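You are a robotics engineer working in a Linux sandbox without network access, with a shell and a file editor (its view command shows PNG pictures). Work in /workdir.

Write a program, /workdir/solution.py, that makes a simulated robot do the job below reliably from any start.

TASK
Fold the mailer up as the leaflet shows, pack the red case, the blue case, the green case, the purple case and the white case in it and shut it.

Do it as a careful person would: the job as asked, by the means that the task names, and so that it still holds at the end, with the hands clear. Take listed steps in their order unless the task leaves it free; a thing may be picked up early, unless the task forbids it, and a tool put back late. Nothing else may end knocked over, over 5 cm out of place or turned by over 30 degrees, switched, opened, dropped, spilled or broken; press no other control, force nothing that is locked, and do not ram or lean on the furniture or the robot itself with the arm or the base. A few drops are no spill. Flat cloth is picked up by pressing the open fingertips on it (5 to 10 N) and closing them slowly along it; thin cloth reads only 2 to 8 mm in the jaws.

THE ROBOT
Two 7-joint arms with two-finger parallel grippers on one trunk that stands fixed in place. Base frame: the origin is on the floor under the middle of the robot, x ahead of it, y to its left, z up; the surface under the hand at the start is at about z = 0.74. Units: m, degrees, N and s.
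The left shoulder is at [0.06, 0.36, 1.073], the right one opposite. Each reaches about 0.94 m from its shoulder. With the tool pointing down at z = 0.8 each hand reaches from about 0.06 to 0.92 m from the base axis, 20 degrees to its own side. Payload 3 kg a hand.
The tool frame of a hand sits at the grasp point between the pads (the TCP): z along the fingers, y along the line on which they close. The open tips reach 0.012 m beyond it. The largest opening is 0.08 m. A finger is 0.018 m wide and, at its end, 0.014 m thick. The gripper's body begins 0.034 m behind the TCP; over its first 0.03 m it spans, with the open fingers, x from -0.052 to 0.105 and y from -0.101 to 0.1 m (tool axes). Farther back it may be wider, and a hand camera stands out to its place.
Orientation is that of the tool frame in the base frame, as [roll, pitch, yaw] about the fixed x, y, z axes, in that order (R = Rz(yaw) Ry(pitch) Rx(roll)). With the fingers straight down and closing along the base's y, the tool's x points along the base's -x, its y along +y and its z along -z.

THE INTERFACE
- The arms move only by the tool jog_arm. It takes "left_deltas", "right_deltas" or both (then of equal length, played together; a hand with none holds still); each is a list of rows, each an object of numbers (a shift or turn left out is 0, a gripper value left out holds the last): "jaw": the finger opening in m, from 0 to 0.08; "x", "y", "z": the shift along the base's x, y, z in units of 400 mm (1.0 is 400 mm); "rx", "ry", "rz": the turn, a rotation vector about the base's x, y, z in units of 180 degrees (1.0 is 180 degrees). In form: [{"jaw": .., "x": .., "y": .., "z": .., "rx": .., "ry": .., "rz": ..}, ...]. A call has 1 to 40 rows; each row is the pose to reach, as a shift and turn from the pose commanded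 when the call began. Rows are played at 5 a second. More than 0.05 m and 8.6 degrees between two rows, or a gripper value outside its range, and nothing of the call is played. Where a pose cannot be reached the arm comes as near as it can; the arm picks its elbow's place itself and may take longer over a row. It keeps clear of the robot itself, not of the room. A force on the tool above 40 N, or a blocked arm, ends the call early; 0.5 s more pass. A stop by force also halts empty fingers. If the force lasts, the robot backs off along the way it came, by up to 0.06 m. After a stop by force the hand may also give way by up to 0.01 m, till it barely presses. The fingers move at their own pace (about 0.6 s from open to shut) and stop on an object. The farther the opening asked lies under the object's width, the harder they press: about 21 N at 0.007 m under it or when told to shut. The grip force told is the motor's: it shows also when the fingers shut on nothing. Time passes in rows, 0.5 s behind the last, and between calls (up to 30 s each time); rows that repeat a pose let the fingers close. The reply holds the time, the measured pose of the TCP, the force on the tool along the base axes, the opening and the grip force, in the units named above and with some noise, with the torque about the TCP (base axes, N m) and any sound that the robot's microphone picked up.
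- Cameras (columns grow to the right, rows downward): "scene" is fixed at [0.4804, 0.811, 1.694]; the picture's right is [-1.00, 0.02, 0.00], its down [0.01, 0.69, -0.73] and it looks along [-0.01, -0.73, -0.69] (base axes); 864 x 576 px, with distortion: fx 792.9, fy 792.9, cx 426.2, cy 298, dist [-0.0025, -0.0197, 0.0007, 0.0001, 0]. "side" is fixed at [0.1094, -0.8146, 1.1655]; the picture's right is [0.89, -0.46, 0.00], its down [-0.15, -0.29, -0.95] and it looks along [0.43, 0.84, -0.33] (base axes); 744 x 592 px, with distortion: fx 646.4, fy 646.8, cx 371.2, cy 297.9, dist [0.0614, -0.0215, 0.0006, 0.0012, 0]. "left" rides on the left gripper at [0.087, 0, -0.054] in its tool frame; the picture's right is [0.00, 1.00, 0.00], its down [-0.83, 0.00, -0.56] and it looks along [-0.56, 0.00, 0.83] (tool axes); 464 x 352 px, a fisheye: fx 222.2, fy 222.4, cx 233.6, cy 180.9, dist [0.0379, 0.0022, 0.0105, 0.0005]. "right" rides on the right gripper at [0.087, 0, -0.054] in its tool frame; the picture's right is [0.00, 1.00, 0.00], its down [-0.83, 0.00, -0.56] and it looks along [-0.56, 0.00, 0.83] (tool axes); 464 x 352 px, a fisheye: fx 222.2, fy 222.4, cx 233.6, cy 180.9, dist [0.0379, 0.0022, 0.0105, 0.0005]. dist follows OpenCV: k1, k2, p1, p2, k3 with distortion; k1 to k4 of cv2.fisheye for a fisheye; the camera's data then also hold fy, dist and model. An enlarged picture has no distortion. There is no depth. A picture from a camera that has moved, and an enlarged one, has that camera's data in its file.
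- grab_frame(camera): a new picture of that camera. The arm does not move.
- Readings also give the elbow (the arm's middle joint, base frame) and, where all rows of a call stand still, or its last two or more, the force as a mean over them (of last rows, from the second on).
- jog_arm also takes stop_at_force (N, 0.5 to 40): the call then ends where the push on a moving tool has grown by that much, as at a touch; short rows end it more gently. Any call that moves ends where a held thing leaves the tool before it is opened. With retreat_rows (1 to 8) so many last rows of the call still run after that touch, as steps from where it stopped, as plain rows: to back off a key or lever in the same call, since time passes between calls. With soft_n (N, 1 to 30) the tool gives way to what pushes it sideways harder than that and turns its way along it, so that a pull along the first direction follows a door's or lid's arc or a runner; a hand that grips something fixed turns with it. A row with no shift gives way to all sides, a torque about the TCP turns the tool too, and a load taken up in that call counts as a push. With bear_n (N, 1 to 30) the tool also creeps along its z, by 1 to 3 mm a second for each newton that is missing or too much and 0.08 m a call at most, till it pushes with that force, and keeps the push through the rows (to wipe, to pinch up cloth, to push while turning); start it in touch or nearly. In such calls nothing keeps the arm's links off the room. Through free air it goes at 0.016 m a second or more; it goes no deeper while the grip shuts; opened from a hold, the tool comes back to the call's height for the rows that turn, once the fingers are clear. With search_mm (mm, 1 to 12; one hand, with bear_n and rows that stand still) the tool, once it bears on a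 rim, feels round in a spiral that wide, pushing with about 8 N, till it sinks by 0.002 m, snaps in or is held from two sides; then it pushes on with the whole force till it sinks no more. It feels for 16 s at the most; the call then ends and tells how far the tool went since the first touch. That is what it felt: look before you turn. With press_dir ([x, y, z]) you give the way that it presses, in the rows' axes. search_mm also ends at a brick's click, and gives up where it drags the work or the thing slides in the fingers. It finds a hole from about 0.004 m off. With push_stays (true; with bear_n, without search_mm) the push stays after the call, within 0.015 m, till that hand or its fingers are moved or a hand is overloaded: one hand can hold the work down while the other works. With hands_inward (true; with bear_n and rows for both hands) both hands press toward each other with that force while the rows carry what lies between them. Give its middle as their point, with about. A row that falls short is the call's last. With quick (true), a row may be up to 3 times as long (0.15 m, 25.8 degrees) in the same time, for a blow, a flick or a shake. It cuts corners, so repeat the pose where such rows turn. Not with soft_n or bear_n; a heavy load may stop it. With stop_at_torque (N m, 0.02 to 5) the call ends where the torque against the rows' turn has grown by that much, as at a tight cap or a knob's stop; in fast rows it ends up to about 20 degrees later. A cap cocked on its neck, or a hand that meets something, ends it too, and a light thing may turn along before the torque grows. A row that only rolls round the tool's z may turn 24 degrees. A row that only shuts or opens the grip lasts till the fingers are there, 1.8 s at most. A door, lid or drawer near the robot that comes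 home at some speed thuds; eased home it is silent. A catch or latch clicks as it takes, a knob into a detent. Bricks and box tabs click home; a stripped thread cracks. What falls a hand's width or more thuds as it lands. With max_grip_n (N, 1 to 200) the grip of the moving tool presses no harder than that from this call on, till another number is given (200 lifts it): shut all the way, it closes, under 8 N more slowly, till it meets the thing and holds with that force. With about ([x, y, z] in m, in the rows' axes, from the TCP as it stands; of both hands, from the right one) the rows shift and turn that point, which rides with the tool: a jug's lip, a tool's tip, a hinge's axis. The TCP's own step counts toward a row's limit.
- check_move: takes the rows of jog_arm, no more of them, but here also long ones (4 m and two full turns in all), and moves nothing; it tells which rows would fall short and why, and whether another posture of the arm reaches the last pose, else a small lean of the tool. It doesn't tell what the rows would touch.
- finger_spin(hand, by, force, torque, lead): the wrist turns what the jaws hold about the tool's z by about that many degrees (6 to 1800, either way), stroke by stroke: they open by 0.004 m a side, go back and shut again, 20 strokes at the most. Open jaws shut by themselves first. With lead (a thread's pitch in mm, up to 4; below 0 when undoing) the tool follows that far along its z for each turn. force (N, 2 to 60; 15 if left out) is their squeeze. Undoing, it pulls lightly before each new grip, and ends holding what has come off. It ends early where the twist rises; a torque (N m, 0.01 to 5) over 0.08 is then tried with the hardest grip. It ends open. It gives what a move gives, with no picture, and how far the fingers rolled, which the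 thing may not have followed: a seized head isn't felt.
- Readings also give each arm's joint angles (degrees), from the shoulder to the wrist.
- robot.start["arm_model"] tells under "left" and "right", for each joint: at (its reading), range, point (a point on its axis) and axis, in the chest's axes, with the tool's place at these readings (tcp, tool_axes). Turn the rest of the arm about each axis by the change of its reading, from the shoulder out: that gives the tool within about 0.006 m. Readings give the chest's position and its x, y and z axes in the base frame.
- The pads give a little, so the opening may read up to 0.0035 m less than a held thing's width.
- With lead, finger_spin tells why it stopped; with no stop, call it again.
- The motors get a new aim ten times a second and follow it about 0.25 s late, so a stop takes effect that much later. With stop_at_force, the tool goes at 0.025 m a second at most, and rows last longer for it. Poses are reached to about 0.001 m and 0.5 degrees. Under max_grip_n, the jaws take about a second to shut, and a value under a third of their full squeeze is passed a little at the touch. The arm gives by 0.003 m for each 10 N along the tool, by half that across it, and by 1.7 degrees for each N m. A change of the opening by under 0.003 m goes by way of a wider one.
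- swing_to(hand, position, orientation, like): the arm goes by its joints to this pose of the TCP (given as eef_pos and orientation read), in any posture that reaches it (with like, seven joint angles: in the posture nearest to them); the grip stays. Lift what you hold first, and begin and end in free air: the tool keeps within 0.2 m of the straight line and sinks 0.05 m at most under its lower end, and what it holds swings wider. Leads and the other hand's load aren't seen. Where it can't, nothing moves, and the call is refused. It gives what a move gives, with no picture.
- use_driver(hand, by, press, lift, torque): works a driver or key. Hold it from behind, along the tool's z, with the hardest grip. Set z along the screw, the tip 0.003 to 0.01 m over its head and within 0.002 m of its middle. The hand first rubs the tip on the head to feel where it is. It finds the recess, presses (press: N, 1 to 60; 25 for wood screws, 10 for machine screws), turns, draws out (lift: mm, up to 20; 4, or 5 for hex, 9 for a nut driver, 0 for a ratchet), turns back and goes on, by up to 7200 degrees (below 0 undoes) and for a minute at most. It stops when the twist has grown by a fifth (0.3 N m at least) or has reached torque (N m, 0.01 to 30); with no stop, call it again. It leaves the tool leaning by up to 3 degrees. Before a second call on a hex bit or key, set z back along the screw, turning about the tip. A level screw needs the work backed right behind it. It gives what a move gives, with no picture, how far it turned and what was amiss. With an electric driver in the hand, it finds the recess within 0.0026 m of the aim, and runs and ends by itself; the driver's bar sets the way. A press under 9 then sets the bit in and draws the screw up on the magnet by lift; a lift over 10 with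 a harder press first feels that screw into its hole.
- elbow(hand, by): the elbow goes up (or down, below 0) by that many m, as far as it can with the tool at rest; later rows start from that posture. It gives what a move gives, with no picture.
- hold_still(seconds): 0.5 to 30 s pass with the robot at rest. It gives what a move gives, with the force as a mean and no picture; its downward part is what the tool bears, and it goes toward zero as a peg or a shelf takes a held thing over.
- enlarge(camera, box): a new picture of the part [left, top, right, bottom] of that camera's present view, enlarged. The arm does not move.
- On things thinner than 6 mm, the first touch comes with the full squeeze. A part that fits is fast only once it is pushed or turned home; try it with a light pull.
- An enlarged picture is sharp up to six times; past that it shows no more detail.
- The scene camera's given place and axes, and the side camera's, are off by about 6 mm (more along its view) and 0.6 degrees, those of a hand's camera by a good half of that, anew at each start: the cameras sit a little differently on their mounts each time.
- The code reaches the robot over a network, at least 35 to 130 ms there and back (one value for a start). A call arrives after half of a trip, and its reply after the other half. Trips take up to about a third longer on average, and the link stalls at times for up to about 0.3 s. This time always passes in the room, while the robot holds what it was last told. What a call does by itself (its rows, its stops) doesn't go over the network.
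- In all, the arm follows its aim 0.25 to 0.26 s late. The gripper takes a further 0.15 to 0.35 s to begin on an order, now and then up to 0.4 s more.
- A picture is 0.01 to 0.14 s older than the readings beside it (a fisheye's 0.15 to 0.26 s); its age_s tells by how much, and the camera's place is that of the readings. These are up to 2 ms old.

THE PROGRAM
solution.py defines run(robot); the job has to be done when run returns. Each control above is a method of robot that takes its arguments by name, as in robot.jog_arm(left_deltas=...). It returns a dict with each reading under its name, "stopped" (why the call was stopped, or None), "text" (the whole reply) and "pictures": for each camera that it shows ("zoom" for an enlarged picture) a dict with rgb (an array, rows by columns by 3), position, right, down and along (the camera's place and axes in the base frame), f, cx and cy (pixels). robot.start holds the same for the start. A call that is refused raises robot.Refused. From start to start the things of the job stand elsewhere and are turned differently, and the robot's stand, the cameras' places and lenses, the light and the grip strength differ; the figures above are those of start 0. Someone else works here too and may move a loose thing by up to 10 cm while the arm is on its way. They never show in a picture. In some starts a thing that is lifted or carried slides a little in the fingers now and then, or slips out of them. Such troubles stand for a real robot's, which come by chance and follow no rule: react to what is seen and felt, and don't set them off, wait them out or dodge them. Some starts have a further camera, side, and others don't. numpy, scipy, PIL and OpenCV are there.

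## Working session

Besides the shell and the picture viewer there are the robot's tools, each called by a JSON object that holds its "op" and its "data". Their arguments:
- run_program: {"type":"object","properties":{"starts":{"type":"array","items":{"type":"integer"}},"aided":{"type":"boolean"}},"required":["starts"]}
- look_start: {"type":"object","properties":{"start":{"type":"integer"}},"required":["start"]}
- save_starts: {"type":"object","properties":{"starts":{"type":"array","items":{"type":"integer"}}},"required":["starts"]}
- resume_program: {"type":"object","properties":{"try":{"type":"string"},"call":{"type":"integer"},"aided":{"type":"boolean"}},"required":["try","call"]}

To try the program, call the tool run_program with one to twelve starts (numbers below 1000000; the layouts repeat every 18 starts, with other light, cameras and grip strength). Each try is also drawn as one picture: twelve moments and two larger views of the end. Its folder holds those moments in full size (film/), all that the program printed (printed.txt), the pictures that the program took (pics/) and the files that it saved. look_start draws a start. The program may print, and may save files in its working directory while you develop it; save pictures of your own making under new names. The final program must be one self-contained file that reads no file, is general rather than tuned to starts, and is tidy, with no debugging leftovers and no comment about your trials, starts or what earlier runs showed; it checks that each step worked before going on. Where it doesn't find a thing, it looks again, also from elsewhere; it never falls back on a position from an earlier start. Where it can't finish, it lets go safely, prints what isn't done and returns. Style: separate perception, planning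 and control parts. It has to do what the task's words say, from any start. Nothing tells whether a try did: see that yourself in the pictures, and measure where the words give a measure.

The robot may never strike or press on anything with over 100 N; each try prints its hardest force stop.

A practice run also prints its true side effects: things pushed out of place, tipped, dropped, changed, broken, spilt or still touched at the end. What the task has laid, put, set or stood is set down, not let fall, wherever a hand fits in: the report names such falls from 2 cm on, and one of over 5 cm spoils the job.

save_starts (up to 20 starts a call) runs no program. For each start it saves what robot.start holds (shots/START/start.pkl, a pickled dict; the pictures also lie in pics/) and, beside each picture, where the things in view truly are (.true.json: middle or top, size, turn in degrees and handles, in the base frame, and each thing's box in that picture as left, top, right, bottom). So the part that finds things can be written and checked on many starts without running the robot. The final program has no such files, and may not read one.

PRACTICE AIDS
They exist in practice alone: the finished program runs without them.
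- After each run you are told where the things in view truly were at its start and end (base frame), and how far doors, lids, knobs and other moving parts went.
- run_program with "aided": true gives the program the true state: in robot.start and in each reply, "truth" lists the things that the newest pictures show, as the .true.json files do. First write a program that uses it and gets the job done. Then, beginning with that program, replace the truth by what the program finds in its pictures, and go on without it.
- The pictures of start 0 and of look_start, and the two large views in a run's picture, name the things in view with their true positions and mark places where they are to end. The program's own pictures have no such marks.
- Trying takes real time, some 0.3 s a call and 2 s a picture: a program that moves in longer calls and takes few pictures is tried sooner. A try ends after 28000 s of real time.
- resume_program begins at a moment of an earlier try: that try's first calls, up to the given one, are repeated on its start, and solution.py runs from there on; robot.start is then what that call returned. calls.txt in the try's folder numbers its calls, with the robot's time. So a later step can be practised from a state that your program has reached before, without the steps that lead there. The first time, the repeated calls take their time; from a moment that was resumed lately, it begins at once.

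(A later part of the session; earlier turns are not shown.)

```bash
cd /workdir && cat src/d_ctrl.py
```

```text
# ======================================================================================================================
# Control
# ======================================================================================================================

class Hitch(Exception):
    """A move did not go as planned."""


class Arms:
    """The robot's arms and hand cameras, in the table frame."""

    def __init__(self, robot):
        self.robot, self.readings = robot, robot.start
        self.aims = {hand: self.measured(hand) for hand in SHOULDER}
        self.mounts = {hand: np.zeros(6) for hand in SHOULDER}
        self.greys = {}
        self.clicks = 0

    def measured(self, hand):
        axes = Rotation.from_euler('xyz', self.readings[f'{hand}_orientation'], degrees=True).as_matrix()
        return Pose(np.array(self.readings[f'{hand}_eef_pos']) * 1000 - TABLE_Z * UP, axes)

    def force(self, hand):
        return np.array(self.readings.get(f'{hand}_mean force', self.readings[f'{hand}_wrist_force']))

    def opening(self, hand):
        return self.readings[f'{hand}_opening'] * 1000

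    def wait(self, seconds):
        self.readings = self.robot.hold_still(seconds=seconds)

    def view(self, hand):
        picture = self.robot.grab_frame(camera=hand)['pictures'][hand]
        view = View(hand, picture, self.opening(hand), self.mounts[hand], self.greys.get(hand))
        self.greys[hand] = view.grey
        return view

    def _row(self, hand, pose):
        aim = self.aims[hand]
        turn = Rotation.from_matrix(pose.axes @ aim.axes.T).as_rotvec() / np.pi
        row = dict(zip(('x', 'y', 'z', 'rx', 'ry', 'rz'), map(float, (*(pose.at - aim.at) / 400, *turn))))
        return row if pose.jaw is None else {**row, 'jaw': float(np.clip(pose.jaw, 0, 80)) / 1000}

    def _note_aim(self, hand, poses, reply, touched_in, options):
        """Keeps track of the commanded pose, from which the next rows count."""
        measured = self.measured(hand)
        if touched_in:
            before, after = [self.aims[hand], *poses][touched_in - 1:touched_in + 1]
            way = (after.at - before.at) / (np.linalg.norm(after.at - before.at) + 1e-9)
            self.aims[hand] = Pose(after.at + way * (way @ (measured.at - after.at)), after.axes)
        elif reply['stopped'] or 'out of reach' in reply['text']:
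            self.aims[hand] = measured
        elif 'bear_n' in options:
            self.aims[hand] = poses[-1].at_height(measured.at[2] - 0.3 * self.force(hand)[2]).opened(None)
        else:
            self.aims[hand] = poses[-1].opened(None)

    def settle(self, hand, gain):
        """In free air, moves the noted aim part of the way to the measured pose, or all the way if that is far off."""
        aim, measured = self.aims[hand], self.measured(hand)
        self.aims[hand], = interpolate(hand, aim, measured, [1 if np.linalg.norm(aim.at - measured.at) > 5 else gain])

    def move(self, paths, step=40.0, turn=8.0, carrying=False, **options):
        """Takes the hands along their paths. Tells whether a touch that was asked for ended the move."""
        rows = rows_along(self.aims, paths, step, turn)
        while all(rows.values()):
            deltas = {f'{hand}_deltas': [self._row(hand, pose) for pose in poses[:40]] for hand, poses in rows.items()}
            try:
                self.readings = reply = self.robot.jog_arm(**deltas, **options)
            except self.robot.Refused as refusal:
                raise Hitch(f'a move was refused: {refusal}') from refusal
            text = reply['text']
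            self.clicks += ''.join(re.findall(r'heard:.*', text)).count('click')
            stop = re.search(r'stopped in row (\d+)', text)
            played = int(stop[1]) if stop else 40
            touched = 'as much as was asked' in text
            for hand, poses in rows.items():
                self._note_aim(hand, poses[:40], reply, touched and min(played, len(poses)), options)
            if touched:
                return True
            if reply['stopped'] and (carrying or 'held thing left' not in text):
                raise Hitch(reply['stopped'])
            if any(float(m) > 0.005 or float(degrees) > 3 for m, degrees in re.findall(r'short by ([\d.]+) m and ([\d.]+)', text)):
                raise Hitch('a pose was out of reach')
            rows = {hand: poses[played:] for hand, poses in rows.items()}
        return False

    def way_for(self, hand, poses):
        """Where the other hand has to go, if it is idle, to let this one pass through the poses."""
        other = other_hand(hand)
        idle, side = self.aims[other], np.sign(SHOULDER[other][1])
        points = np.concatenate([np.linspace(a.at, b.at, 6) for a, b in zip([self.aims[hand], *poses], poses)])
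        gap = 245 + 60 * max(abs(pose.axes[1, 1]) for pose in (*poses, idle))
        ahead = points[:, 0] - idle.at[0]
        needed = (side * points[:, 1] + np.sqrt(np.clip(gap ** 2 - 0.3 * ahead ** 2, 0, None))).max()
        if idle.at[2] < 75 or side * idle.at[1] > needed - 10:
            return {}
        return {other: Pose(vec(min(idle.at[0], 720), side * needed, 200), tool(90 * side))}

    def travel(self, goals):
        """Takes the hands up, across and down to poses in free air; one after the other where they might meet."""
        if len(goals) == 1:
            (hand, goal), = goals.items()
            goals = {**self.way_for(hand, [goal]), **goals}
        starts = {hand: self.aims[hand] for hand in goals}
        rises = {hand: max(0, TRAVEL_HEIGHT - start.at[2]) for hand, start in starts.items()}
        turns = [list(goals)]
        if len(goals) == 2:
            left, right = (np.linspace(starts[hand].at[:2], goals[hand].at[:2], 10) for hand in ('left', 'right'))
            gaps = np.linalg.norm(left - right, axis=1)
            if gaps[0] < 250:
                rises = dict.fromkeys(goals, max(rises.values()))
            if gaps.min() < min(240, gaps[0] - 20, gaps[-1] - 20):
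                left_first = np.linalg.norm(left[-1] - right[0]) > np.linalg.norm(right[-1] - left[0])
                turns = [[hand] for hand in sorted(goals, reverse=not left_first)]
        for hands in turns:
            self.move({hand: [starts[hand].shifted(z=rises[hand]), goals[hand].at_height(max(goals[hand].at[2], TRAVEL_HEIGHT)),
                              goals[hand], goals[hand]] for hand in hands})
        for hand in goals:
            self.settle(hand, 0.25)


class Hand:
    """One hand, working in a frame."""

    def __init__(self, arms, name, frame=Frame()):
        self.arms, self.name, self.frame = arms, name, frame

    @property
    def aim(self):
        return self.frame.from_table(self.arms.aims[self.name])

    @property
    def measured(self):
        return self.frame.from_table(self.arms.measured(self.name))

    @property
    def force(self):
        return self.frame.turn.T @ self.arms.force(self.name)

    @property
    def opening(self):
        return self.arms.opening(self.name)

    def path(self, poses):
        return {self.name: [self.frame.to_table(pose) for pose in poses]}

    def go(self, *poses, **options):
        return self.arms.move(self.path(poses), **options)

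    def travel(self, pose):
        self.arms.travel({self.name: self.frame.to_table(pose)})

    def grip(self, jaw, **options):
        self.go(*[self.aim.opened(jaw)] * 3, **options)

    def lower(self, pose):
        """Comes down to a pose from above, feeling for anything in the way."""
        self.travel(pose.at_height(max(pose.at[2] + 20, 58)))
        if self.go(pose, step=5, stop_at_force=5):
            raise Hitch('something was in the way of the fingers')
        if np.linalg.norm(self.force) < 2:
            self.arms.settle(self.name, 0.4)

    def touch(self, pose):
        """Comes down on a surface that should stop the hand at this pose."""
        self.lower(pose.shifted(z=4.5))
        if not self.go(pose.shifted(z=-5), step=0.8, stop_at_force=2):
            raise Hitch('the fingers found nothing to stand on')

    def pin(self, pose, force):
        """Holds the work down till the hand is moved again."""
        self.touch(pose)
        self.go(*[self.aim] * 6, bear_n=force, push_stays=True, press_dir=[0, 0, -1])

    def pin_card(self, x, y, force, jaw=36):
        self.pin(Pose(vec(x, y, CARD + TIP), tool(180), jaw), force)


def pry_up(hand, hinge, y, length):
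    """Presses on the free edge of a flat panel and lifts it by friction. Returns how far off its place the edge was."""
    hand.touch(blade((hinge + length + 5, y, 0), 0))
    pressing, advance = hand.aim.shifted(z=0.3), 8
    for _ in range(6):
        pressing = pressing.shifted(x=-advance)
        hand.go(*[pressing] * 3, step=1.2)
        if hand.force[0] > 11:
            break
        advance = min((13 - hand.force[0]) / 2.5, 4)
    else:
        raise Hitch('the finger did not meet the edge of the card')
    preload = hand.measured.at[0] - pressing.at[0]
    offset = hand.measured.at[0] - FINGER_WIDTH / 2 - hinge - length
    arc = [(length - preload * (1 - angle / 125)) * heading(angle) for angle in (*range(1, 10), *np.arange(10, 51, 2.5))]
    hand.go(*[pressing.shifted(x=out + preload - length, z=up) for out, up in arc])
    hand.go(blade((hinge + length + 5 + offset, y, arc[-1][1] - 4), 0), step=8)
    return offset


def fold_panel(hand, hinge, y, length, angle, top, dwell):
    """Folds a panel that now stands at `angle` inward to `top` and holds it there, since the card springs back."""
    def holding(fold, gap):
        out, up = folding_tip(fold, length)
        return blade((hinge + out + gap, y, up), 0)

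    if angle < 14:
        hinge += pry_up(hand, hinge, y, length)
        hand.go(holding(15, 4.5).shifted(z=5), holding(15, 4.5).shifted(z=0.5), step=5)
    else:
        hand.lower(holding(15, 8).shifted(z=2))
    hand.go(*[holding(fold, -1.5) for fold in (*range(20, 101, 5), 100, 100)])
    if hand.force[0] < 1.2:
        hand.go(holding(60, 10))
        raise Hitch('the finger slipped over the edge of the card')
    hand.go(*[holding(fold, -1.5) for fold in steps(100, top, 5)])
    hand.arms.wait(dwell)
    hand.go(*[holding(fold, 2) for fold in steps(top, 70, 10)], holding(70, 8).shifted(z=25))


def fold_ear(hand, side_angle, end):
    def pushing(angle):
        return ear_push(angle, side_angle, end)

    hand.lower(pushing(0).shifted(x=12))
    hand.go(*[pushing(angle) for angle in np.arange(0, 151, 7.5)])
    hand.arms.wait(4)
    hand.go(*[pushing(angle) for angle in steps(150, 70, 16)], pushing(70).shifted(z=40))


def slide_mailer(arms, mailer, slide):
    hand = Hand(arms, slide.hand, Frame(mailer.pose))
    hand.lower(slide.grip.opened(26))
    hand.grip(0, max_grip_n=15)
    try:
        if hand.opening < 0.8:
            raise Hitch('the fingers missed the side wall')
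        arms.move({slide.hand: [Frame(pose).to_table(slide.grip) for pose in slide.poses]}, carrying=True)
    finally:
        hand.grip(26)


def curl_front(hand):
    """Rolls the overhanging front up by its free edge, which sets the folds of the front wall and of its top."""
    start = curling_push(0, 0, 0, 0)
    hand.lower(start.shifted(y=-8))
    if not hand.go(start.shifted(y=6), step=0.8, stop_at_force=2):
        raise Hitch('the fingers did not meet the front edge')
    shift = hand.measured.at[1] - start.at[1] - 0.5
    hand.go(*[curling_push(6 * share, 4 * share, shift, 4 + 5 * share) for share in np.linspace(0, 1, 8)])
    states = [(6, 4), (13, 14), (16, 35), (18, 55), (20, 75), (22, 95), (40, 92), (58, 86)]
    hand.go(*[curling_push(*state, shift) for a, b in zip(states, states[1:]) for state in np.linspace(a, b, 6)[1:]])
    hand.arms.wait(10)
    hand.go(blade((0, -90, 55), -90, 36, 22), blade((0, -130, 55), -90, 36, 22), blade((0, -135, 100), -90, 36, 10), step=10)


def hook_front(hand):
    """Stands the curled front wall up and brings the inner wall over the ears, with a finger on either side of the wall."""
    hand.lower(hooking_push((-115, 48)))
    states = [(37, 47, 2), (55, 68, 6), (68, 84, 6), (80, 88, 6), (90, 86, 4)]
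    hand.go(hooking_push((-105, 48)), *[hooking_push(front_point(*state, 26) + (2, 0))
                                        for a, b in zip(states, states[1:]) for state in np.linspace(a, b, 7)[1:]])


def press_inner_wall(hand):
    """Slides down astride the front wall, which turns the inner wall down; eases off where that catches."""
    def astride(z, roll=0.0):
        return near_pad((LEAD_X, -56.5, z), roll, np.interp(z, (14, 28), (30, 32)))

    for _ in range(5):
        hand.go(*[astride(37, 17)] * 3, step=3, max_grip_n=19)
        for z in 32, 28, 24, 20, 14, 8, 5:
            hand.go(*[astride(z, np.interp(z, (28, 33), (0, 8)))] * 3, step=2)
            if hand.force[2] > 14:
                break
        else:
            return
    raise Hitch('the inner wall would not go down')


def latch_front(hand):
    """Squeezes the two walls together and pushes them down till their tabs click into the floor."""
    hand.go(*[near_pad((LEAD_X, -56.5, 5), 0, jaw) for jaw in (26, 22, 18, 14) for _ in range(3)])
    wall = Pose(vec(LEAD_X, -53.5, 20), tool(0))
    hand.go(wall.opened(15), wall, step=2)
    hand.grip(0, max_grip_n=15)
    clicks = hand.arms.clicks
    for z in 14, 12, 10, 8, 6, 4:
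        hand.go(*[wall.at_height(z)] * 2, step=1)
        if hand.arms.clicks >= clicks + 2 or hand.force[2] > 26:
            break
    hand.go(wall.at_height(17), step=3)
    hand.grip(24)


def hold_front_wall(hand, tilt):
    """Takes the mailer by its front wall and tips it forward, which lifts the lid's end off the table."""
    wall = Pose(vec(-55, -53, 27), tool(180))
    hand.lower(wall.opened(30))
    hand.grip(0, max_grip_n=200)
    if not 6 < hand.opening < 13:
        hand.grip(30)
        raise Hitch('the fingers missed the front wall')
    tip_mailer(hand, tilt)


def tip_mailer(hand, tilt):
    foot = vec(-55, -58, 0)
    hand.go(Pose(foot + rot('x', tilt) @ (0, 5, 27), rot('x', tilt) @ tool(180)), turn=1.5)


def crease_flap(hand):
    """Pinches the flap up against a finger that stands on the lid."""
    preload, top = vec(-11.4, 0), 111
    hand.lower(flap_pinch((FLAP_LENGTH + 6, -8), 0, -10))
    hand.go(*[flap_pinch((FLAP_LENGTH, -8), 12, -10)] * 5, max_grip_n=15)
    hand.go(*[flap_pinch(preload + (FLAP_LENGTH - k, 9.5 * k - 8), None, 10 * k - 10) for k in steps(0, 1, 0.2)])
    hand.go(*[flap_pinch(preload + (FLAP_LENGTH - 1, 1.5), None, 8, 1.2)] * 2, step=2)
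    path, jaw = [], 100
    for angle in range(21, top + 1, 3):
        pose = flap_pinch(preload + flap_tip(angle), np.interp(angle, (20, 45, 80), (6, 4, 1.5)), 8, 1.2)
        if pose.jaw < jaw - 3.2 or angle == top:
            jaw = pose.jaw
        path.append(pose.opened(jaw))
    hand.go(*path)
    hand.arms.wait(2)
    clear = preload + (0.9 * FLAP_LENGTH, 0.6 * FLAP_LENGTH)
    hand.go(*[flap_pinch(preload + flap_tip(90), 0, 8, 1.2)] * 2, *[flap_pinch(clear, 0, 8, 1.2)] * 2)
    hand.go(flap_pinch(clear, None, -2), flap_pinch(clear, None, -60), step=15)


def raise_back_wall(lead, helper):
    """Lifts the lid by its nose till the back wall's fold is set; the helper holds the tipped mailer."""
    def lifting(wall):
        return nose_push(wall, min(13, wall), np.interp(wall, (3, 15), (-10, 0)))

    lead.lower(far_pad((LEAD_X, 212, 3), -10, 80))
    lead.go(far_pad((LEAD_X, 199, 3), -10, 80), *[lifting(wall) for wall in (4, 6, 8, 11, 14)], step=15)
    tip_mailer(helper, 0)
    lead.go(*[lifting(wall) for wall in (*steps(14, 66, 4), *steps(66, 20, 6))], far_pad((LEAD_X, 205, 130), 0, 80))


def lower_lid(lead, helper, wall):
    """Swings the lid over from where its back wall rests and leaves the lead holding it a little open."""
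    helper.pin(fingertip((-85, -57.9, 39.6), tool(-90, 20), (-4.5, 0), 0), 20)
    lead.lower(nose_push(wall - 5, 0).shifted(y=12))
    lead.go(nose_push(wall - 5, 0), nose_push(wall, 0), nose_push(wall + 3, 5),
            *[nose_push(angle, 13) for angle in steps(wall + 4, 82, 4)])
    lead.go(*[lid_press(83, 85, 42)] * 2, step=6)
    lead.go(*[lid_press(np.interp(gape, (70, 85), (90, 84)), gape, np.interp(gape, (62, 72, 85), (56, 45, 42)),
                        np.interp(gape, (62, 75), (-7, 0))) for gape in np.arange(82, 61, -2.5)])
    helper.go(helper.aim.shifted(z=18), helper.aim.shifted(y=-40, z=36), Pose(vec(-190, -20, 130), tool(180)), step=20)
    helper.go(Pose(vec(-190, 20, 190), tool(180, 6)), nose_press(70, 30), nose_press(70, 30))
    helper.arms.settle(helper.name, 0.5)
    helper.go(nose_press(70, 3), *[nose_press(gape) for gape in (67, 64, 61, 58)])
    gapes = steps(58, 24, 3)
    lead.arms.move({**helper.path([nose_press(gape) for gape in gapes]),
                    **lead.path([lid_press(90, gape, 52, np.interp(gape, (24, 40, 56), (-2, 0, -5)), sink=-2) for gape in gapes])})
    lead.go(*[lid_press(90, 24, 52, 0, sink=1)] * 2, step=4)
    helper.go(nose_press(24, 25), Pose(vec(-190, -20, 130), tool(180)))


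def tuck_flap(hand):
    """Bends the flap under, leads it in behind the front wall and presses the lid home."""
    hand.go(lid_press(90, 24, 52, 4), step=4)
    for flap, squeeze in (62, 0), (74, 1), (86, 2), (96, 2), (104, 3):
        hand.go(*[tucking_grip(24, flap, 34, 52, squeeze, 1)] * 3, max_grip_n=200)
    for gape, distance in (24, 29), (22, 25), (19, 22), (16, 19):
        hand.go(*[tucking_grip(gape, 104, distance, 52, None, 2)] * 2, turn=2)
    for gape, distance in (15, 18), (13, 17), (11, 15):
        hand.go(*[tucking_grip(gape, 104, distance, 57, 1, 3)] * 3, turn=2)
    hand.go(*[lid_press(90, 11, 57, 0, 64, 3)] * 3, turn=3)
    for gape in 7, 4, 1, -1:
        hand.go(*[lid_press(90, gape, 57, -6, 64, 3)] * 2, turn=3)
        if hand.force[2] > 13:
            break
    hand.go(far_pad((LEAD_X, 10, 60), -6, 64), step=5)


def set_down_case(hand, pose):
    """Lowers a held case, which should stand at this pose of the hand, till it bears on something, and lets go."""
    if not hand.go(pose.shifted(z=5), step=5, stop_at_force=3):
        hand.go(pose.shifted(z=-6), step=1, stop_at_force=2)
    hand.grip(44)
    hand.go(hand.aim.shifted(z=20), pose.at_height(85), pose.at_height(85), step=20)


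def move_case(hand, start, way, goal):
    """Takes a case from one pose of the hand to another, low over the table. If that fails, it is put back."""
    def holding():
        return abs(hand.opening - CASE_WIDTH + 1) < 3.5

    if hand.go(start.shifted(z=22), start, step=5, stop_at_force=5):
        raise Hitch('something was in the way of the fingers')
    hand.grip(0, max_grip_n=200)
    if not holding():
        hand.grip(52)
        raise Hitch('the fingers did not close on the case')
    try:
        hand.go(start.at_height(CARRY_HEIGHT), step=15, carrying=True)
        hand.go(*way, *[goal.at_height(CARRY_HEIGHT)] * 2, step=25, carrying=True)
    except Hitch:
        if holding():
            hand.go(hand.aim.at_height(CARRY_HEIGHT), start.at_height(CARRY_HEIGHT), step=25)
            set_down_case(hand, start)
        raise
    if not holding():
        raise Hitch('the case slipped out of the fingers')
    set_down_case(hand, goal)
```

```bash
cd /workdir && cat src/e_job.py; cat dev/debug.py; cat mk lg
```

```text
# ======================================================================================================================
# The job
# ======================================================================================================================

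class Unfinished(Exception):
    """The job cannot be taken further."""


class Job:
    def __init__(self, robot):
        self.arms = Arms(robot)
        self.mailer = self.table = self.station = None
        self.cases, self.packed = {}, {}

    def stages(self):
        return [('finding the mailer and the cases', self.survey),
                ('folding up the sides', self.fold_sides),
                ('folding in the ears', self.fold_ears),
                ('bringing the mailer to the edge of the table', self.go_to_station),
                ('folding and latching the front wall', self.fold_front),
                ('folding the wings', self.fold_wings),
                ('folding the flap and the back wall', self.fold_back),
                ('packing the cases', self.pack),
                ('shutting the lid', self.shut)]

    # ---- Looking ----

    def views(self, middle, spread, height, inward=False, lean=0.0):
        """Pictures from both hands, held on either side of a place."""
        self.arms.travel({hand: Pose(vec(middle[0], middle[1] + side * spread, height), tool(90 * side if inward else 180, lean), 80)
                          for hand, side in (('left', 1), ('right', -1))})
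        return [self.arms.view(hand) for hand in SHOULDER]

    def wide_views(self, x=580):
        return self.views((x, 0), 150, 330, lean=-12)

    def near_views(self):
        return self.views(placed(PIVOT, self.mailer.pose), 130, TRAVEL_HEIGHT, inward=True)

    def low_views(self):
        return self.views(placed(PIVOT, self.mailer.pose) - (60, 0), 130, 150)

    def survey(self):
        for x in 580, 480, 680:
            views = self.wide_views(x)
            fit = fit_mailer(views, search_mailer(views, Mailer(vec(600, 0, 0)), range(-180, 180, 6)))
            self.mailer = fit.mailer
            if fit.matched > 0.3:
                views += self.low_views() + self.near_views()
                fit = fit_mailer(views, self.mailer, calibrate=True)
                self.mailer, self.arms.mounts = fit.mailer, fit.mounts
                self.cases = find_cases(views, CASES, vec(620, 0), vec(300, 420))
                self.table = map_table(views, self.mailer, self.cases.values())
                if fit.matched > 0.75 and self.table:
                    break
        else:
            raise Unfinished('the mailer or the edge of the table was not found')
        for name in CASES:
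            if name not in self.cases:
                self.search_case(name)
        self.station = choose_station(self.table, self.mailer)

    def look(self, *unsure):
        """Measures where the mailer and the loose cases are now, and the folds that have just been worked on."""
        views = []
        for vantage in self.near_views, self.low_views, self.wide_views:
            views += vantage()
            fit = refit_mailer(views, self.mailer, unsure)
            if fit.matched > 0.6:
                self.mailer = fit.mailer
                for name, case in self.cases.items():
                    self.cases.update(find_cases(views, [name], case.pose[:2], 110))
                return
        raise Unfinished('the mailer could not be made out')

    def search_case(self, name):
        """Looks all over the table for a case that is not where it was thought to be."""
        middle = placed(PIVOT, self.mailer.pose)
        for vantage in [self.near_views, self.wide_views] + [partial(self.views, (x, middle[1]), 210, 200) for x in (700, 560, 430)]:
            found = find_cases(vantage(), [name], vec(620, 0), vec(300, 420))
            if found:
                self.cases.update(found)
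                return
        raise Unfinished(f'the {name} case was not found')

    # ---- Trying ----

    def hands(self, side=None):
        """The hand on a side of the mailer and the other one, in a frame in which that side is +x."""
        side = side or lead_side(self.station)
        return [Hand(self.arms, hand_at(self.mailer.pose, s), Frame(self.mailer.pose, side)) for s in (side, -side)]

    def make_way(self, hand, poses):
        if goals := self.arms.way_for(hand, poses):
            self.arms.move({other: [self.arms.aims[other].at_height(200), goal] for other, goal in goals.items()})

    def let_go(self):
        """Opens fingers that hold card."""
        for name in SHOULDER:
            hand = Hand(self.arms, name)
            if self.arms.readings[f'{name}_grasp_force'] > 5 and hand.opening > 0.8:
                with suppress(Hitch):
                    hand.grip(hand.opening + 18)

    def attempt(self, action, expected, done, tries=4):
        """Repeats an action, which should leave the folds as expected, till a look shows that it is done."""
        for _ in range(tries):
            if done():
                return
            self.make_room()
            try:
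                action()
            except Hitch as hitch:
                print(f'Looking again: {hitch}')
            self.let_go()
            self.mailer = self.mailer.moved(folds=expected)
            self.look(*expected)
        if not done():
            raise Unfinished(f'it did not work in {tries} tries')

    def fold(self, name):
        return self.mailer.folds.get(name, 0)

    # ---- Folding ----

    def fold_sides(self):
        for side in 1, -1:
            name = f'side{side:+}'

            def action():
                lead, helper = self.hands(side)
                helper.pin_card(-58, 0, 28)
                fold_panel(lead, 96.5, 0, 37.5, self.fold(name), 150, 12)

            self.attempt(action, {name: 90}, lambda: self.fold(name) > 75, 6)

    def fold_ears(self):
        for side in 1, -1:
            ears = {f'front ear{side:+}': -1, f'back ear{side:+}': 1}

            def action():
                lead, helper = self.hands(side)
                helper.pin_card(-62, 0, 20)
                for name, end in ears.items():
                    if self.fold(name) < 65:
                        fold_ear(lead, self.fold(f'side{side:+}'), end)

            self.attempt(action, dict.fromkeys(ears, 87), lambda: min(map(self.fold, ears)) >= 65)

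    def at_station(self):
        off = self.mailer.pose - self.station
        return abs(self.table.depth(self.mailer.pose[:2]) - 85) < 9 and np.hypot(*off[:2]) < 25 and abs(wrap(off[2])) < 5

    def go_to_station(self):
        def action():
            slide = plan_slide(self.mailer.pose, self.station)
            self.make_way(slide.hand, [Frame(pose).to_table(slide.grip) for pose in [self.mailer.pose, *slide.poses[::-4][::-1]]])
            slide_mailer(self.arms, self.mailer, slide)
            self.mailer = self.mailer.moved(self.station)

        self.attempt(action, {}, self.at_station)

    def fold_front(self):
        def action():
            lead, helper = self.hands()
            helper.pin_card(-50, 85, 28, 80)
            if self.fold('wall top') < 35:
                curl_front(lead)
            hook_front(lead)
            helper.go(helper.aim.at_height(70), Pose(vec(-170, 60, TRAVEL_HEIGHT), tool(180)))
            press_inner_wall(lead)
            latch_front(lead)

        self.attempt(action, {'front wall': 90, 'wall top': 82, 'inner wall': 97}, lambda: self.fold('front wall') > 80, 1)

    def fold_wings(self):
        for side in 1, -1:
            name = f'wing{side:+}'

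            def action():
                lead, helper = self.hands(side)
                helper.pin_card(-65, 155, 28)
                fold_panel(lead, 91.8, 155, 30, self.fold(name), 158, 10)

            self.attempt(action, {name: 95}, lambda: self.fold(name) > 80, 6)

    def fold_back(self):
        def flap():
            lead, helper = self.hands()
            hold_front_wall(helper, 4.5)
            crease_flap(lead)
            tip_mailer(helper, 0)

        def back_wall():
            lead, helper = self.hands()
            hold_front_wall(helper, 4.5)
            raise_back_wall(lead, helper)

        self.attempt(flap, {'flap': 65}, lambda: self.fold('flap') > 45)
        self.attempt(back_wall, {'back wall': 24}, lambda: self.fold('back wall') > 14)

    def shut(self):
        def action():
            lead, helper = self.hands()
            lower_lid(lead, helper, self.fold('back wall'))
            tuck_flap(lead)

        self.attempt(action, {'back wall': 90, 'lid': 90}, lambda: self.fold('lid') > 84, 1)

    # ---- Moving cases ----

    def reserved(self):
        """Distance of each cell of the table from the room that the folding still needs."""
        if self.at_station():
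            polygons = [placed(STATION_ROOM, self.mailer.pose)]
        else:
            narrow = self.mailer.moved(folds={name: 90 for name in PANELS if 'side' in name or 'ear' in name})
            polygons = [placed(STATION_ROOM, self.station)] + plan_slide(self.mailer.pose, self.station).swept(narrow)
        if min(self.fold(name) for name in PANELS if 'ear' in name) < 65:
            polygons += [placed(room, self.mailer.pose) for room in SIDES_ROOM]
        return clearance(self.table.grid, self.table.grid.mask(polygons))

    def obstacles(self, name):
        return Obstacles(self.table, self.mailer, [case for case in self.cases.values() if case.name != name])

    def make_room(self):
        """Moves loose cases out of the way of the folding."""
        for _ in range(12):
            reserved = self.reserved()
            in_the_way = [name for name, case in self.cases.items() if self.table.grid.value(reserved, case.outline()).min() < 4]
            if not in_the_way:
                return
            name = min(in_the_way, key=lambda name: choose_grasp(self.cases[name], self.obstacles(name))[1])
            try:
                self.park(name, reserved)
            except Hitch as hitch:
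                print(f'Looking again: {hitch}')
                self.look()
        raise Unfinished('the cases could not be moved out of the way')

    def approach(self, name):
        """Brings a hand over a case, as its own camera then sees it. Returns the grasp."""
        for _ in range(6):
            case = self.cases[name]
            grasp = choose_grasp(case, self.obstacles(name))[0]
            self.arms.travel({grasp.hand: grasp.pose(case.pose, 80, 52)})
            seen = find_cases([self.arms.view(grasp.hand)], [name], case.pose[:2], 110).get(name)
            if not seen:
                self.search_case(name)
                continue
            self.cases[name] = seen
            turn = wrap(seen.pose[2] - grasp.azimuth, 90)
            if np.linalg.norm(seen.pose[:2] - case.pose[:2]) < 10 and abs(turn) < 10:
                return replace(grasp, azimuth=grasp.azimuth + turn)
        raise Hitch(f'the {name} case was not where it had been seen')

    def park(self, name, reserved):
        grasp = self.approach(name)
        case = self.cases[name]
        parking = choose_parking(self.table, case, grasp.hand, self.obstacles(name), reserved)
        if parking is None:
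            raise Unfinished(f'there is no room to put the {name} case aside')
        place, azimuth = parking[0], grasp.azimuth if grasp.lean else parking[1]
        goal = replace(grasp, azimuth=azimuth).pose(place, GRIP_HEIGHT)
        self.make_way(grasp.hand, [goal])
        move_case(Hand(self.arms, grasp.hand), grasp.pose(case.pose, GRIP_HEIGHT), [], goal)
        self.cases[name] = Case(name, vec(*place, azimuth))

    def pack(self):
        for name in CASES:
            for _ in range(5):
                try:
                    self.pack_case(name)
                    break
                except Hitch as hitch:
                    print(f'Looking again: {hitch}')
                    self.look()
            else:
                raise Unfinished(f'the {name} case could not be packed')
        self.look()

    def pack_case(self, name):
        if choose_grasp(self.cases[name], self.obstacles(name))[0].lean > 2:
            self.park(name, self.reserved())
        grasp = self.approach(name)
        case = self.cases[name]
        free = [slot for slot in SLOTS if all(np.linalg.norm(placed(slot, self.mailer.pose) - packed.pose[:2]) > 25
                                              for packed in self.packed.values())]
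        slot = min(free, key=lambda slot: (not slot[0], np.linalg.norm(placed(slot, self.mailer.pose) - case.pose[:2])))
        azimuth = self.mailer.pose[2] - 90 if slot[0] else self.mailer.pose[2] + 180 * (grasp.hand != hand_at(self.mailer.pose, 1))
        goal = Pose(vec(*placed(slot, self.mailer.pose), GRIP_HEIGHT + CARD), tool(azimuth))
        way = [grasp.pose(point, CARRY_HEIGHT) for point in way_round_lid(self.mailer, case.pose)]
        self.make_way(grasp.hand, [*way, goal])
        move_case(Hand(self.arms, grasp.hand), grasp.pose(case.pose, GRIP_HEIGHT), way, goal)
        self.packed[name] = replace(self.cases.pop(name), pose=vec(*goal.at[:2], azimuth))


def run(robot):
    job = Job(robot)
    stages = job.stages()
    for number, (_, stage) in enumerate(stages):
        try:
            stage()
        except (Unfinished, Hitch) as trouble:
            job.let_go()
            print(f'Stopped, since {trouble}. Not done: ' + '; '.join(name for name, _ in stages[number:]) + '.')
            return
    print('The mailer is folded, packed and shut.')


# ---------------- development wrapper ----------------
import pickle, sys, base64, time, traceback
np.set_printoptions(precision=1, suppress=True, linewidth=220)
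LOG=open('log.txt','w')
def log(*a): print(*a,file=LOG); LOG.flush()
TN={'front wall':'front wall','wall top':'wall top','inner wall':'inner wall','back wall':'back wall','lid':'lid','flap':'lid flap'}
for _s,_w in ((1,'right'),(-1,'left')):
    TN.update({f'side{_s:+}':_w+' side',f'front ear{_s:+}':_w+' front ear',f'back ear{_s:+}':_w+' back ear',f'wing{_s:+}':_w+' lid wing'})
def short(n): return ''.join(w[0] for w in n.replace('+1','').replace('-1','').split())+('+' if '+' in n else '-' if '-' in n else '')
class Spy:
    def __init__(s,robot,n=0):
        s.r=robot; s.Refused=robot.Refused; s.n=n; s.T={}; s.now={}; s.job=None; s.last={}; s.t=0
        s.start=robot.start
        if 'left_eef_pos' not in s.start: s.start=robot.hold_still(seconds=.5); s.n+=1
        s.take(s.start)
    def take(s,r):
        s.now={t['name']:t for t in r.get('truth') or []}; s.T.update(s.now); s.t=r.get('time',s.t)
    def truth(s):
        m=s.T.get('mailer')
        if not m: return None
        return Mailer(vec(*np.array(m['centre'][:2])*1000,m['yaw']),{k:s.T['mailer '+v]['now'] for k,v in TN.items() if 'mailer '+v in s.T})
    def __getattr__(s,name):
        def call(**kw):
            r=getattr(s.r,name)(**kw); s.n+=1; s.take(r)
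            if 'time' not in r: return r
            f=sys._getframe(1); names=[]; fr=None
            while f:
                c=f.f_code.co_name; o=f.f_locals.get('self')
                if isinstance(o,Hand) and fr is None: fr=o.frame
                if c not in ('move','go','run','attempt','call','<lambda>','action') and f.f_code.co_filename==Job.look.__code__.co_filename: names.append(c)
                f=f.f_back
            fr=fr or (Frame(s.job.mailer.pose) if s.job and s.job.mailer else Frame())
            o=f"{s.n} {s.t:.0f}s {'<'.join(names[:2])}"
            for h in SHOULDER:
                if h+'_deltas' in kw or np.linalg.norm(r[h+'_wrist_force'])>2.5:
                    p=fr.turn.T@(np.array(r[h+'_eef_pos'])*1000-TABLE_Z*UP-fr.origin); F=fr.turn.T@np.array(r.get(h+'_mean force',r[h+'_wrist_force']))
                    o+=f" |{h[0]} {p[0]:.0f},{p[1]:.1f},{p[2]:.1f} F{F[0]:.0f},{F[1]:.0f},{F[2]:.0f} j{r[h+'_opening']*1000:.1f}" if h+'_deltas' in kw else f" |{h[0]} F{np.linalg.norm(F):.0f}"
            m=s.truth()
            if m:
                ch={k:v for k,v in m.folds.items() if abs(v-s.last.get(k,0))>=2}; s.last.update(ch)
                o+=' | '+' '.join(f'{short(k)}={v:.0f}' for k,v in ch.items())
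                if 'pose' not in s.last or np.abs(wrap(m.pose-s.last['pose'])).max()>1.5 or abs(s.T['mailer']['tilt']-s.last['tilt'])>1.5:
                    s.last['pose']=m.pose; s.last['tilt']=s.T['mailer']['tilt']; q=fr.turn.T@(vec(*m.pose[:2],0)-fr.origin); o+=f" M{q[0]:.1f},{q[1]:.1f},{m.pose[2]:.0f} t{s.last['tilt']}"
            extra=[l[:130] for l in r['text'].split('\n') if l.strip() and not l.startswith(('left_','right_','time:','chest','left joints','right joints','stops so far'))]
            extra=['touch' if 'as much as was asked' in l else l for l in extra]
            log(o,*extra); return r
        return call
    def snap(s,name,cam='side',at=(0,0,30),size=300):
        try: c=s.r.grab_frame(camera=cam)['pictures'][cam]
        except s.Refused: cam='scene'; c=s.r.grab_frame(camera=cam)['pictures'][cam]
        m=s.truth() or s.job.mailer; d=vec(*placed(at[:2],m.pose),at[2]+TABLE_Z)/1000-c['position']; z=d@c['along']
        u=c['cx']+c['f']*(d@c['right'])/z; v=c['cy']+c['f']*(d@c['down'])/z
        H,W=c['rgb'].shape[:2]; w=c['f']*size/2000/z; hh=w*H/W; u=np.clip(u,w,W-w); v=np.clip(v,hh,H-hh)
        im=np.ascontiguousarray(s.r.enlarge(camera=cam,box=[int(u-w),int(v-hh),int(u+w),int(v+hh)])['pictures']['zoom']['rgb'][...,::-1]); s.n+=2
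        cv2.putText(im,name,(5,22),0,0.7,(0,255,255),2); cv2.imwrite(f's_{s.n:03d}.png',im)
TRUE_FOLDS=True; SPY=None; VIEWS=[]
_view=Arms.view
def view(self,hand):
    v=_view(self,hand); VIEWS.append(dict(n=SPY.n,hand=hand,pic={k:x for k,x in v.picture.items()},opening=self.opening(hand),mount=v.mount,grey=v.grey,T=dict(SPY.T),guess=SPY.job.mailer and (SPY.job.mailer.pose,SPY.job.mailer.folds))); return v
Arms.view=view
_refit=refit_mailer
def refit_mailer(views,guess,unsure=()):
    t=time.process_time(); f=_refit(views,guess,unsure); m=SPY.truth(); o=f'  FIT {len(views)}v matched {f.matched:.2f} cpu {time.process_time()-t:.1f}'
    if m: o+=f' err {wrap(f.mailer.pose-m.pose)} '+' '.join(f"{short(k)}={v:.0f}/{m.folds.get(k,-99):.0f}" for k,v in f.mailer.folds.items() if k in unsure or abs(v-m.folds.get(k,0))>6)
    else: o+=f' {f.mailer.pose} '+' '.join(f"{short(k)}={f.mailer.folds[k]:.0f}" for k in unsure)
    if m and TRUE_FOLDS: f.mailer.folds.update({k:max(0,m.folds[k]) for k in f.mailer.folds if k in m.folds}); f.matched=max(f.matched,.61)
    log(o); return f
_find=find_cases
def find_cases(views,names,centre,reach,*a,**k):
    F=_find(views,names,centre,reach,*a,**k); o=''
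    for n in names:
        t=SPY.T.get(n+' case'); c=F.get(n)
        if c is None:
            if len(views)!=2: o+=f' {n}:none'
        elif t:
            e=np.linalg.norm(c.pose[:2]-np.array(t['centre'][:2])*1000); a_=wrap(c.pose[2]-t['yaw'],90)
            if e>3 or abs(a_)>4 or len(views)==1: o+=f' {n}:{c.pose[:2].round()} m{c.merit:.2f} e{e:.1f} a{a_:.0f}'
    if o: log('  CASES',o)
    return F
_print=print
def print(*a,**k):
    _print(*a,**k)
    if 'file' not in k: _print('  PRINT',*a,file=LOG)
def state(job):
    plain=lambda o:{k:v for k,v in vars(o).items()}
    t=job.table
    return dict(mailer=job.mailer and plain(job.mailer),cases={n:plain(c) for n,c in job.cases.items()},packed={n:plain(c) for n,c in job.packed.items()},
        table=t and (np.packbits(t.free),t.edge),mounts=job.arms.mounts,greys=job.arms.greys,n=SPY.n,
        rest={k:v for k,v in vars(job).items() if k not in ('arms','mailer','cases','packed','table')})
def restore(job,S):
    job.mailer=Mailer(**S['mailer']); job.cases={n:Case(**c) for n,c in S['cases'].items()}; job.packed={n:Case(**c) for n,c in S['packed'].items()}
    g=Grid((200,-600),(1100,600),3.0); job.table=Table(g,np.unpackbits(S['table'][0])[:g.shape[0]*g.shape[1]].reshape(g.shape).astype(bool),S['table'][1])
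    job.arms.mounts=S['mounts']; job.arms.greys=S['greys']; vars(job).update(S['rest'])
def run(robot):
    global SPY
    import zlib
    S=STATE and pickle.loads(zlib.decompress(base64.b64decode(STATE)))
    SPY=Spy(robot,S['n'] if S else 0); SPY.job=job=Job(SPY); states={}
    if S: restore(job,S)
    try:
        for k,(name,stage) in list(enumerate(job.stages()))[FIRST:LAST+1]:
            states[k]=state(job); log(f'#### {k} {name} (call {SPY.n}, {SPY.t:.0f} s)'); stage()
            if k==0: log('  mailer',job.mailer.pose,'edge',job.table.edge,'station',job.station,'lead',lead_side(job.station))
        states[LAST+1]=state(job); log('#### END',SPY.n,f'{SPY.t:.0f} s')
    except (Unfinished,Hitch) as e:
        log('#### FAILED',e); print('FAILED',e); job.let_go()
    except Exception:
        log('#### CRASH',traceback.format_exc()); raise
    finally:
        pickle.dump(states,open('states.pkl','wb')); pickle.dump(VIEWS,open('views.pkl','wb'))
        m=SPY.truth()
        if m: log('  TRUE',' '.join(f'{short(k)}={v:.0f}' for k,v in m.folds.items()),'|',' '.join(f"{n[0]}{Frame(m.pose).from_table(Pose(np.array(SPY.T[n+' case']['centre'])*1000-740*UP,np.eye(3))).at.round()}" for n in CASES if n+' case' in SPY.T))
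#!/usr/bin/env python3
"""mk final | mk dev [last] | mk dev last run first [extra.py]"""
import sys,glob,pickle,zlib,base64
src=''.join(open(f).read() for f in sorted(glob.glob('/workdir/src/[a-e]_*.py')))
a=sys.argv[1:]; extra=''.join(open(x).read() for x in a if x.endswith('.py')); a=[x for x in a if not x.endswith('.py')]
if a[0]=='dev':
    last=int(a[1]) if len(a)>1 else 8; first=0; st=None
    if len(a)>2:
        d=glob.glob('/workdir/runs/'+a[2]+'*')[0]; first=int(a[3]); S=pickle.load(open(d+'/states.pkl','rb'))[first]
        st=base64.b64encode(zlib.compress(pickle.dumps(S))).decode(); print('resume',d,'call',S['n'])
    src+=open('/workdir/dev/debug.py').read()+f'FIRST,LAST,STATE={first},{last},{st!r}\n'+extra
compile(src,'solution.py','exec'); open('/workdir/solution.py','w').write(src)
#!/bin/bash
# lg run [stage-regex] : log of stages; lg run : summary
for d in /workdir/runs/$1*; do echo "== $(basename $d)"
if [ -z "$2" ]; then grep -E '^#### (FAILED|END|CRASH)|PRINT|  mailer|TRUE|passed its|blocked|leant|out of reach|heard: .*thud|held thing|^ *File|Error' $d/log.txt | cut -c1-200
else awk -v p="^#### ($2) " '/^####/{on=($0~p)} on' $d/log.txt | grep -vE "${3:-travel|lift:}" | cut -c1-190; fi; done
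```

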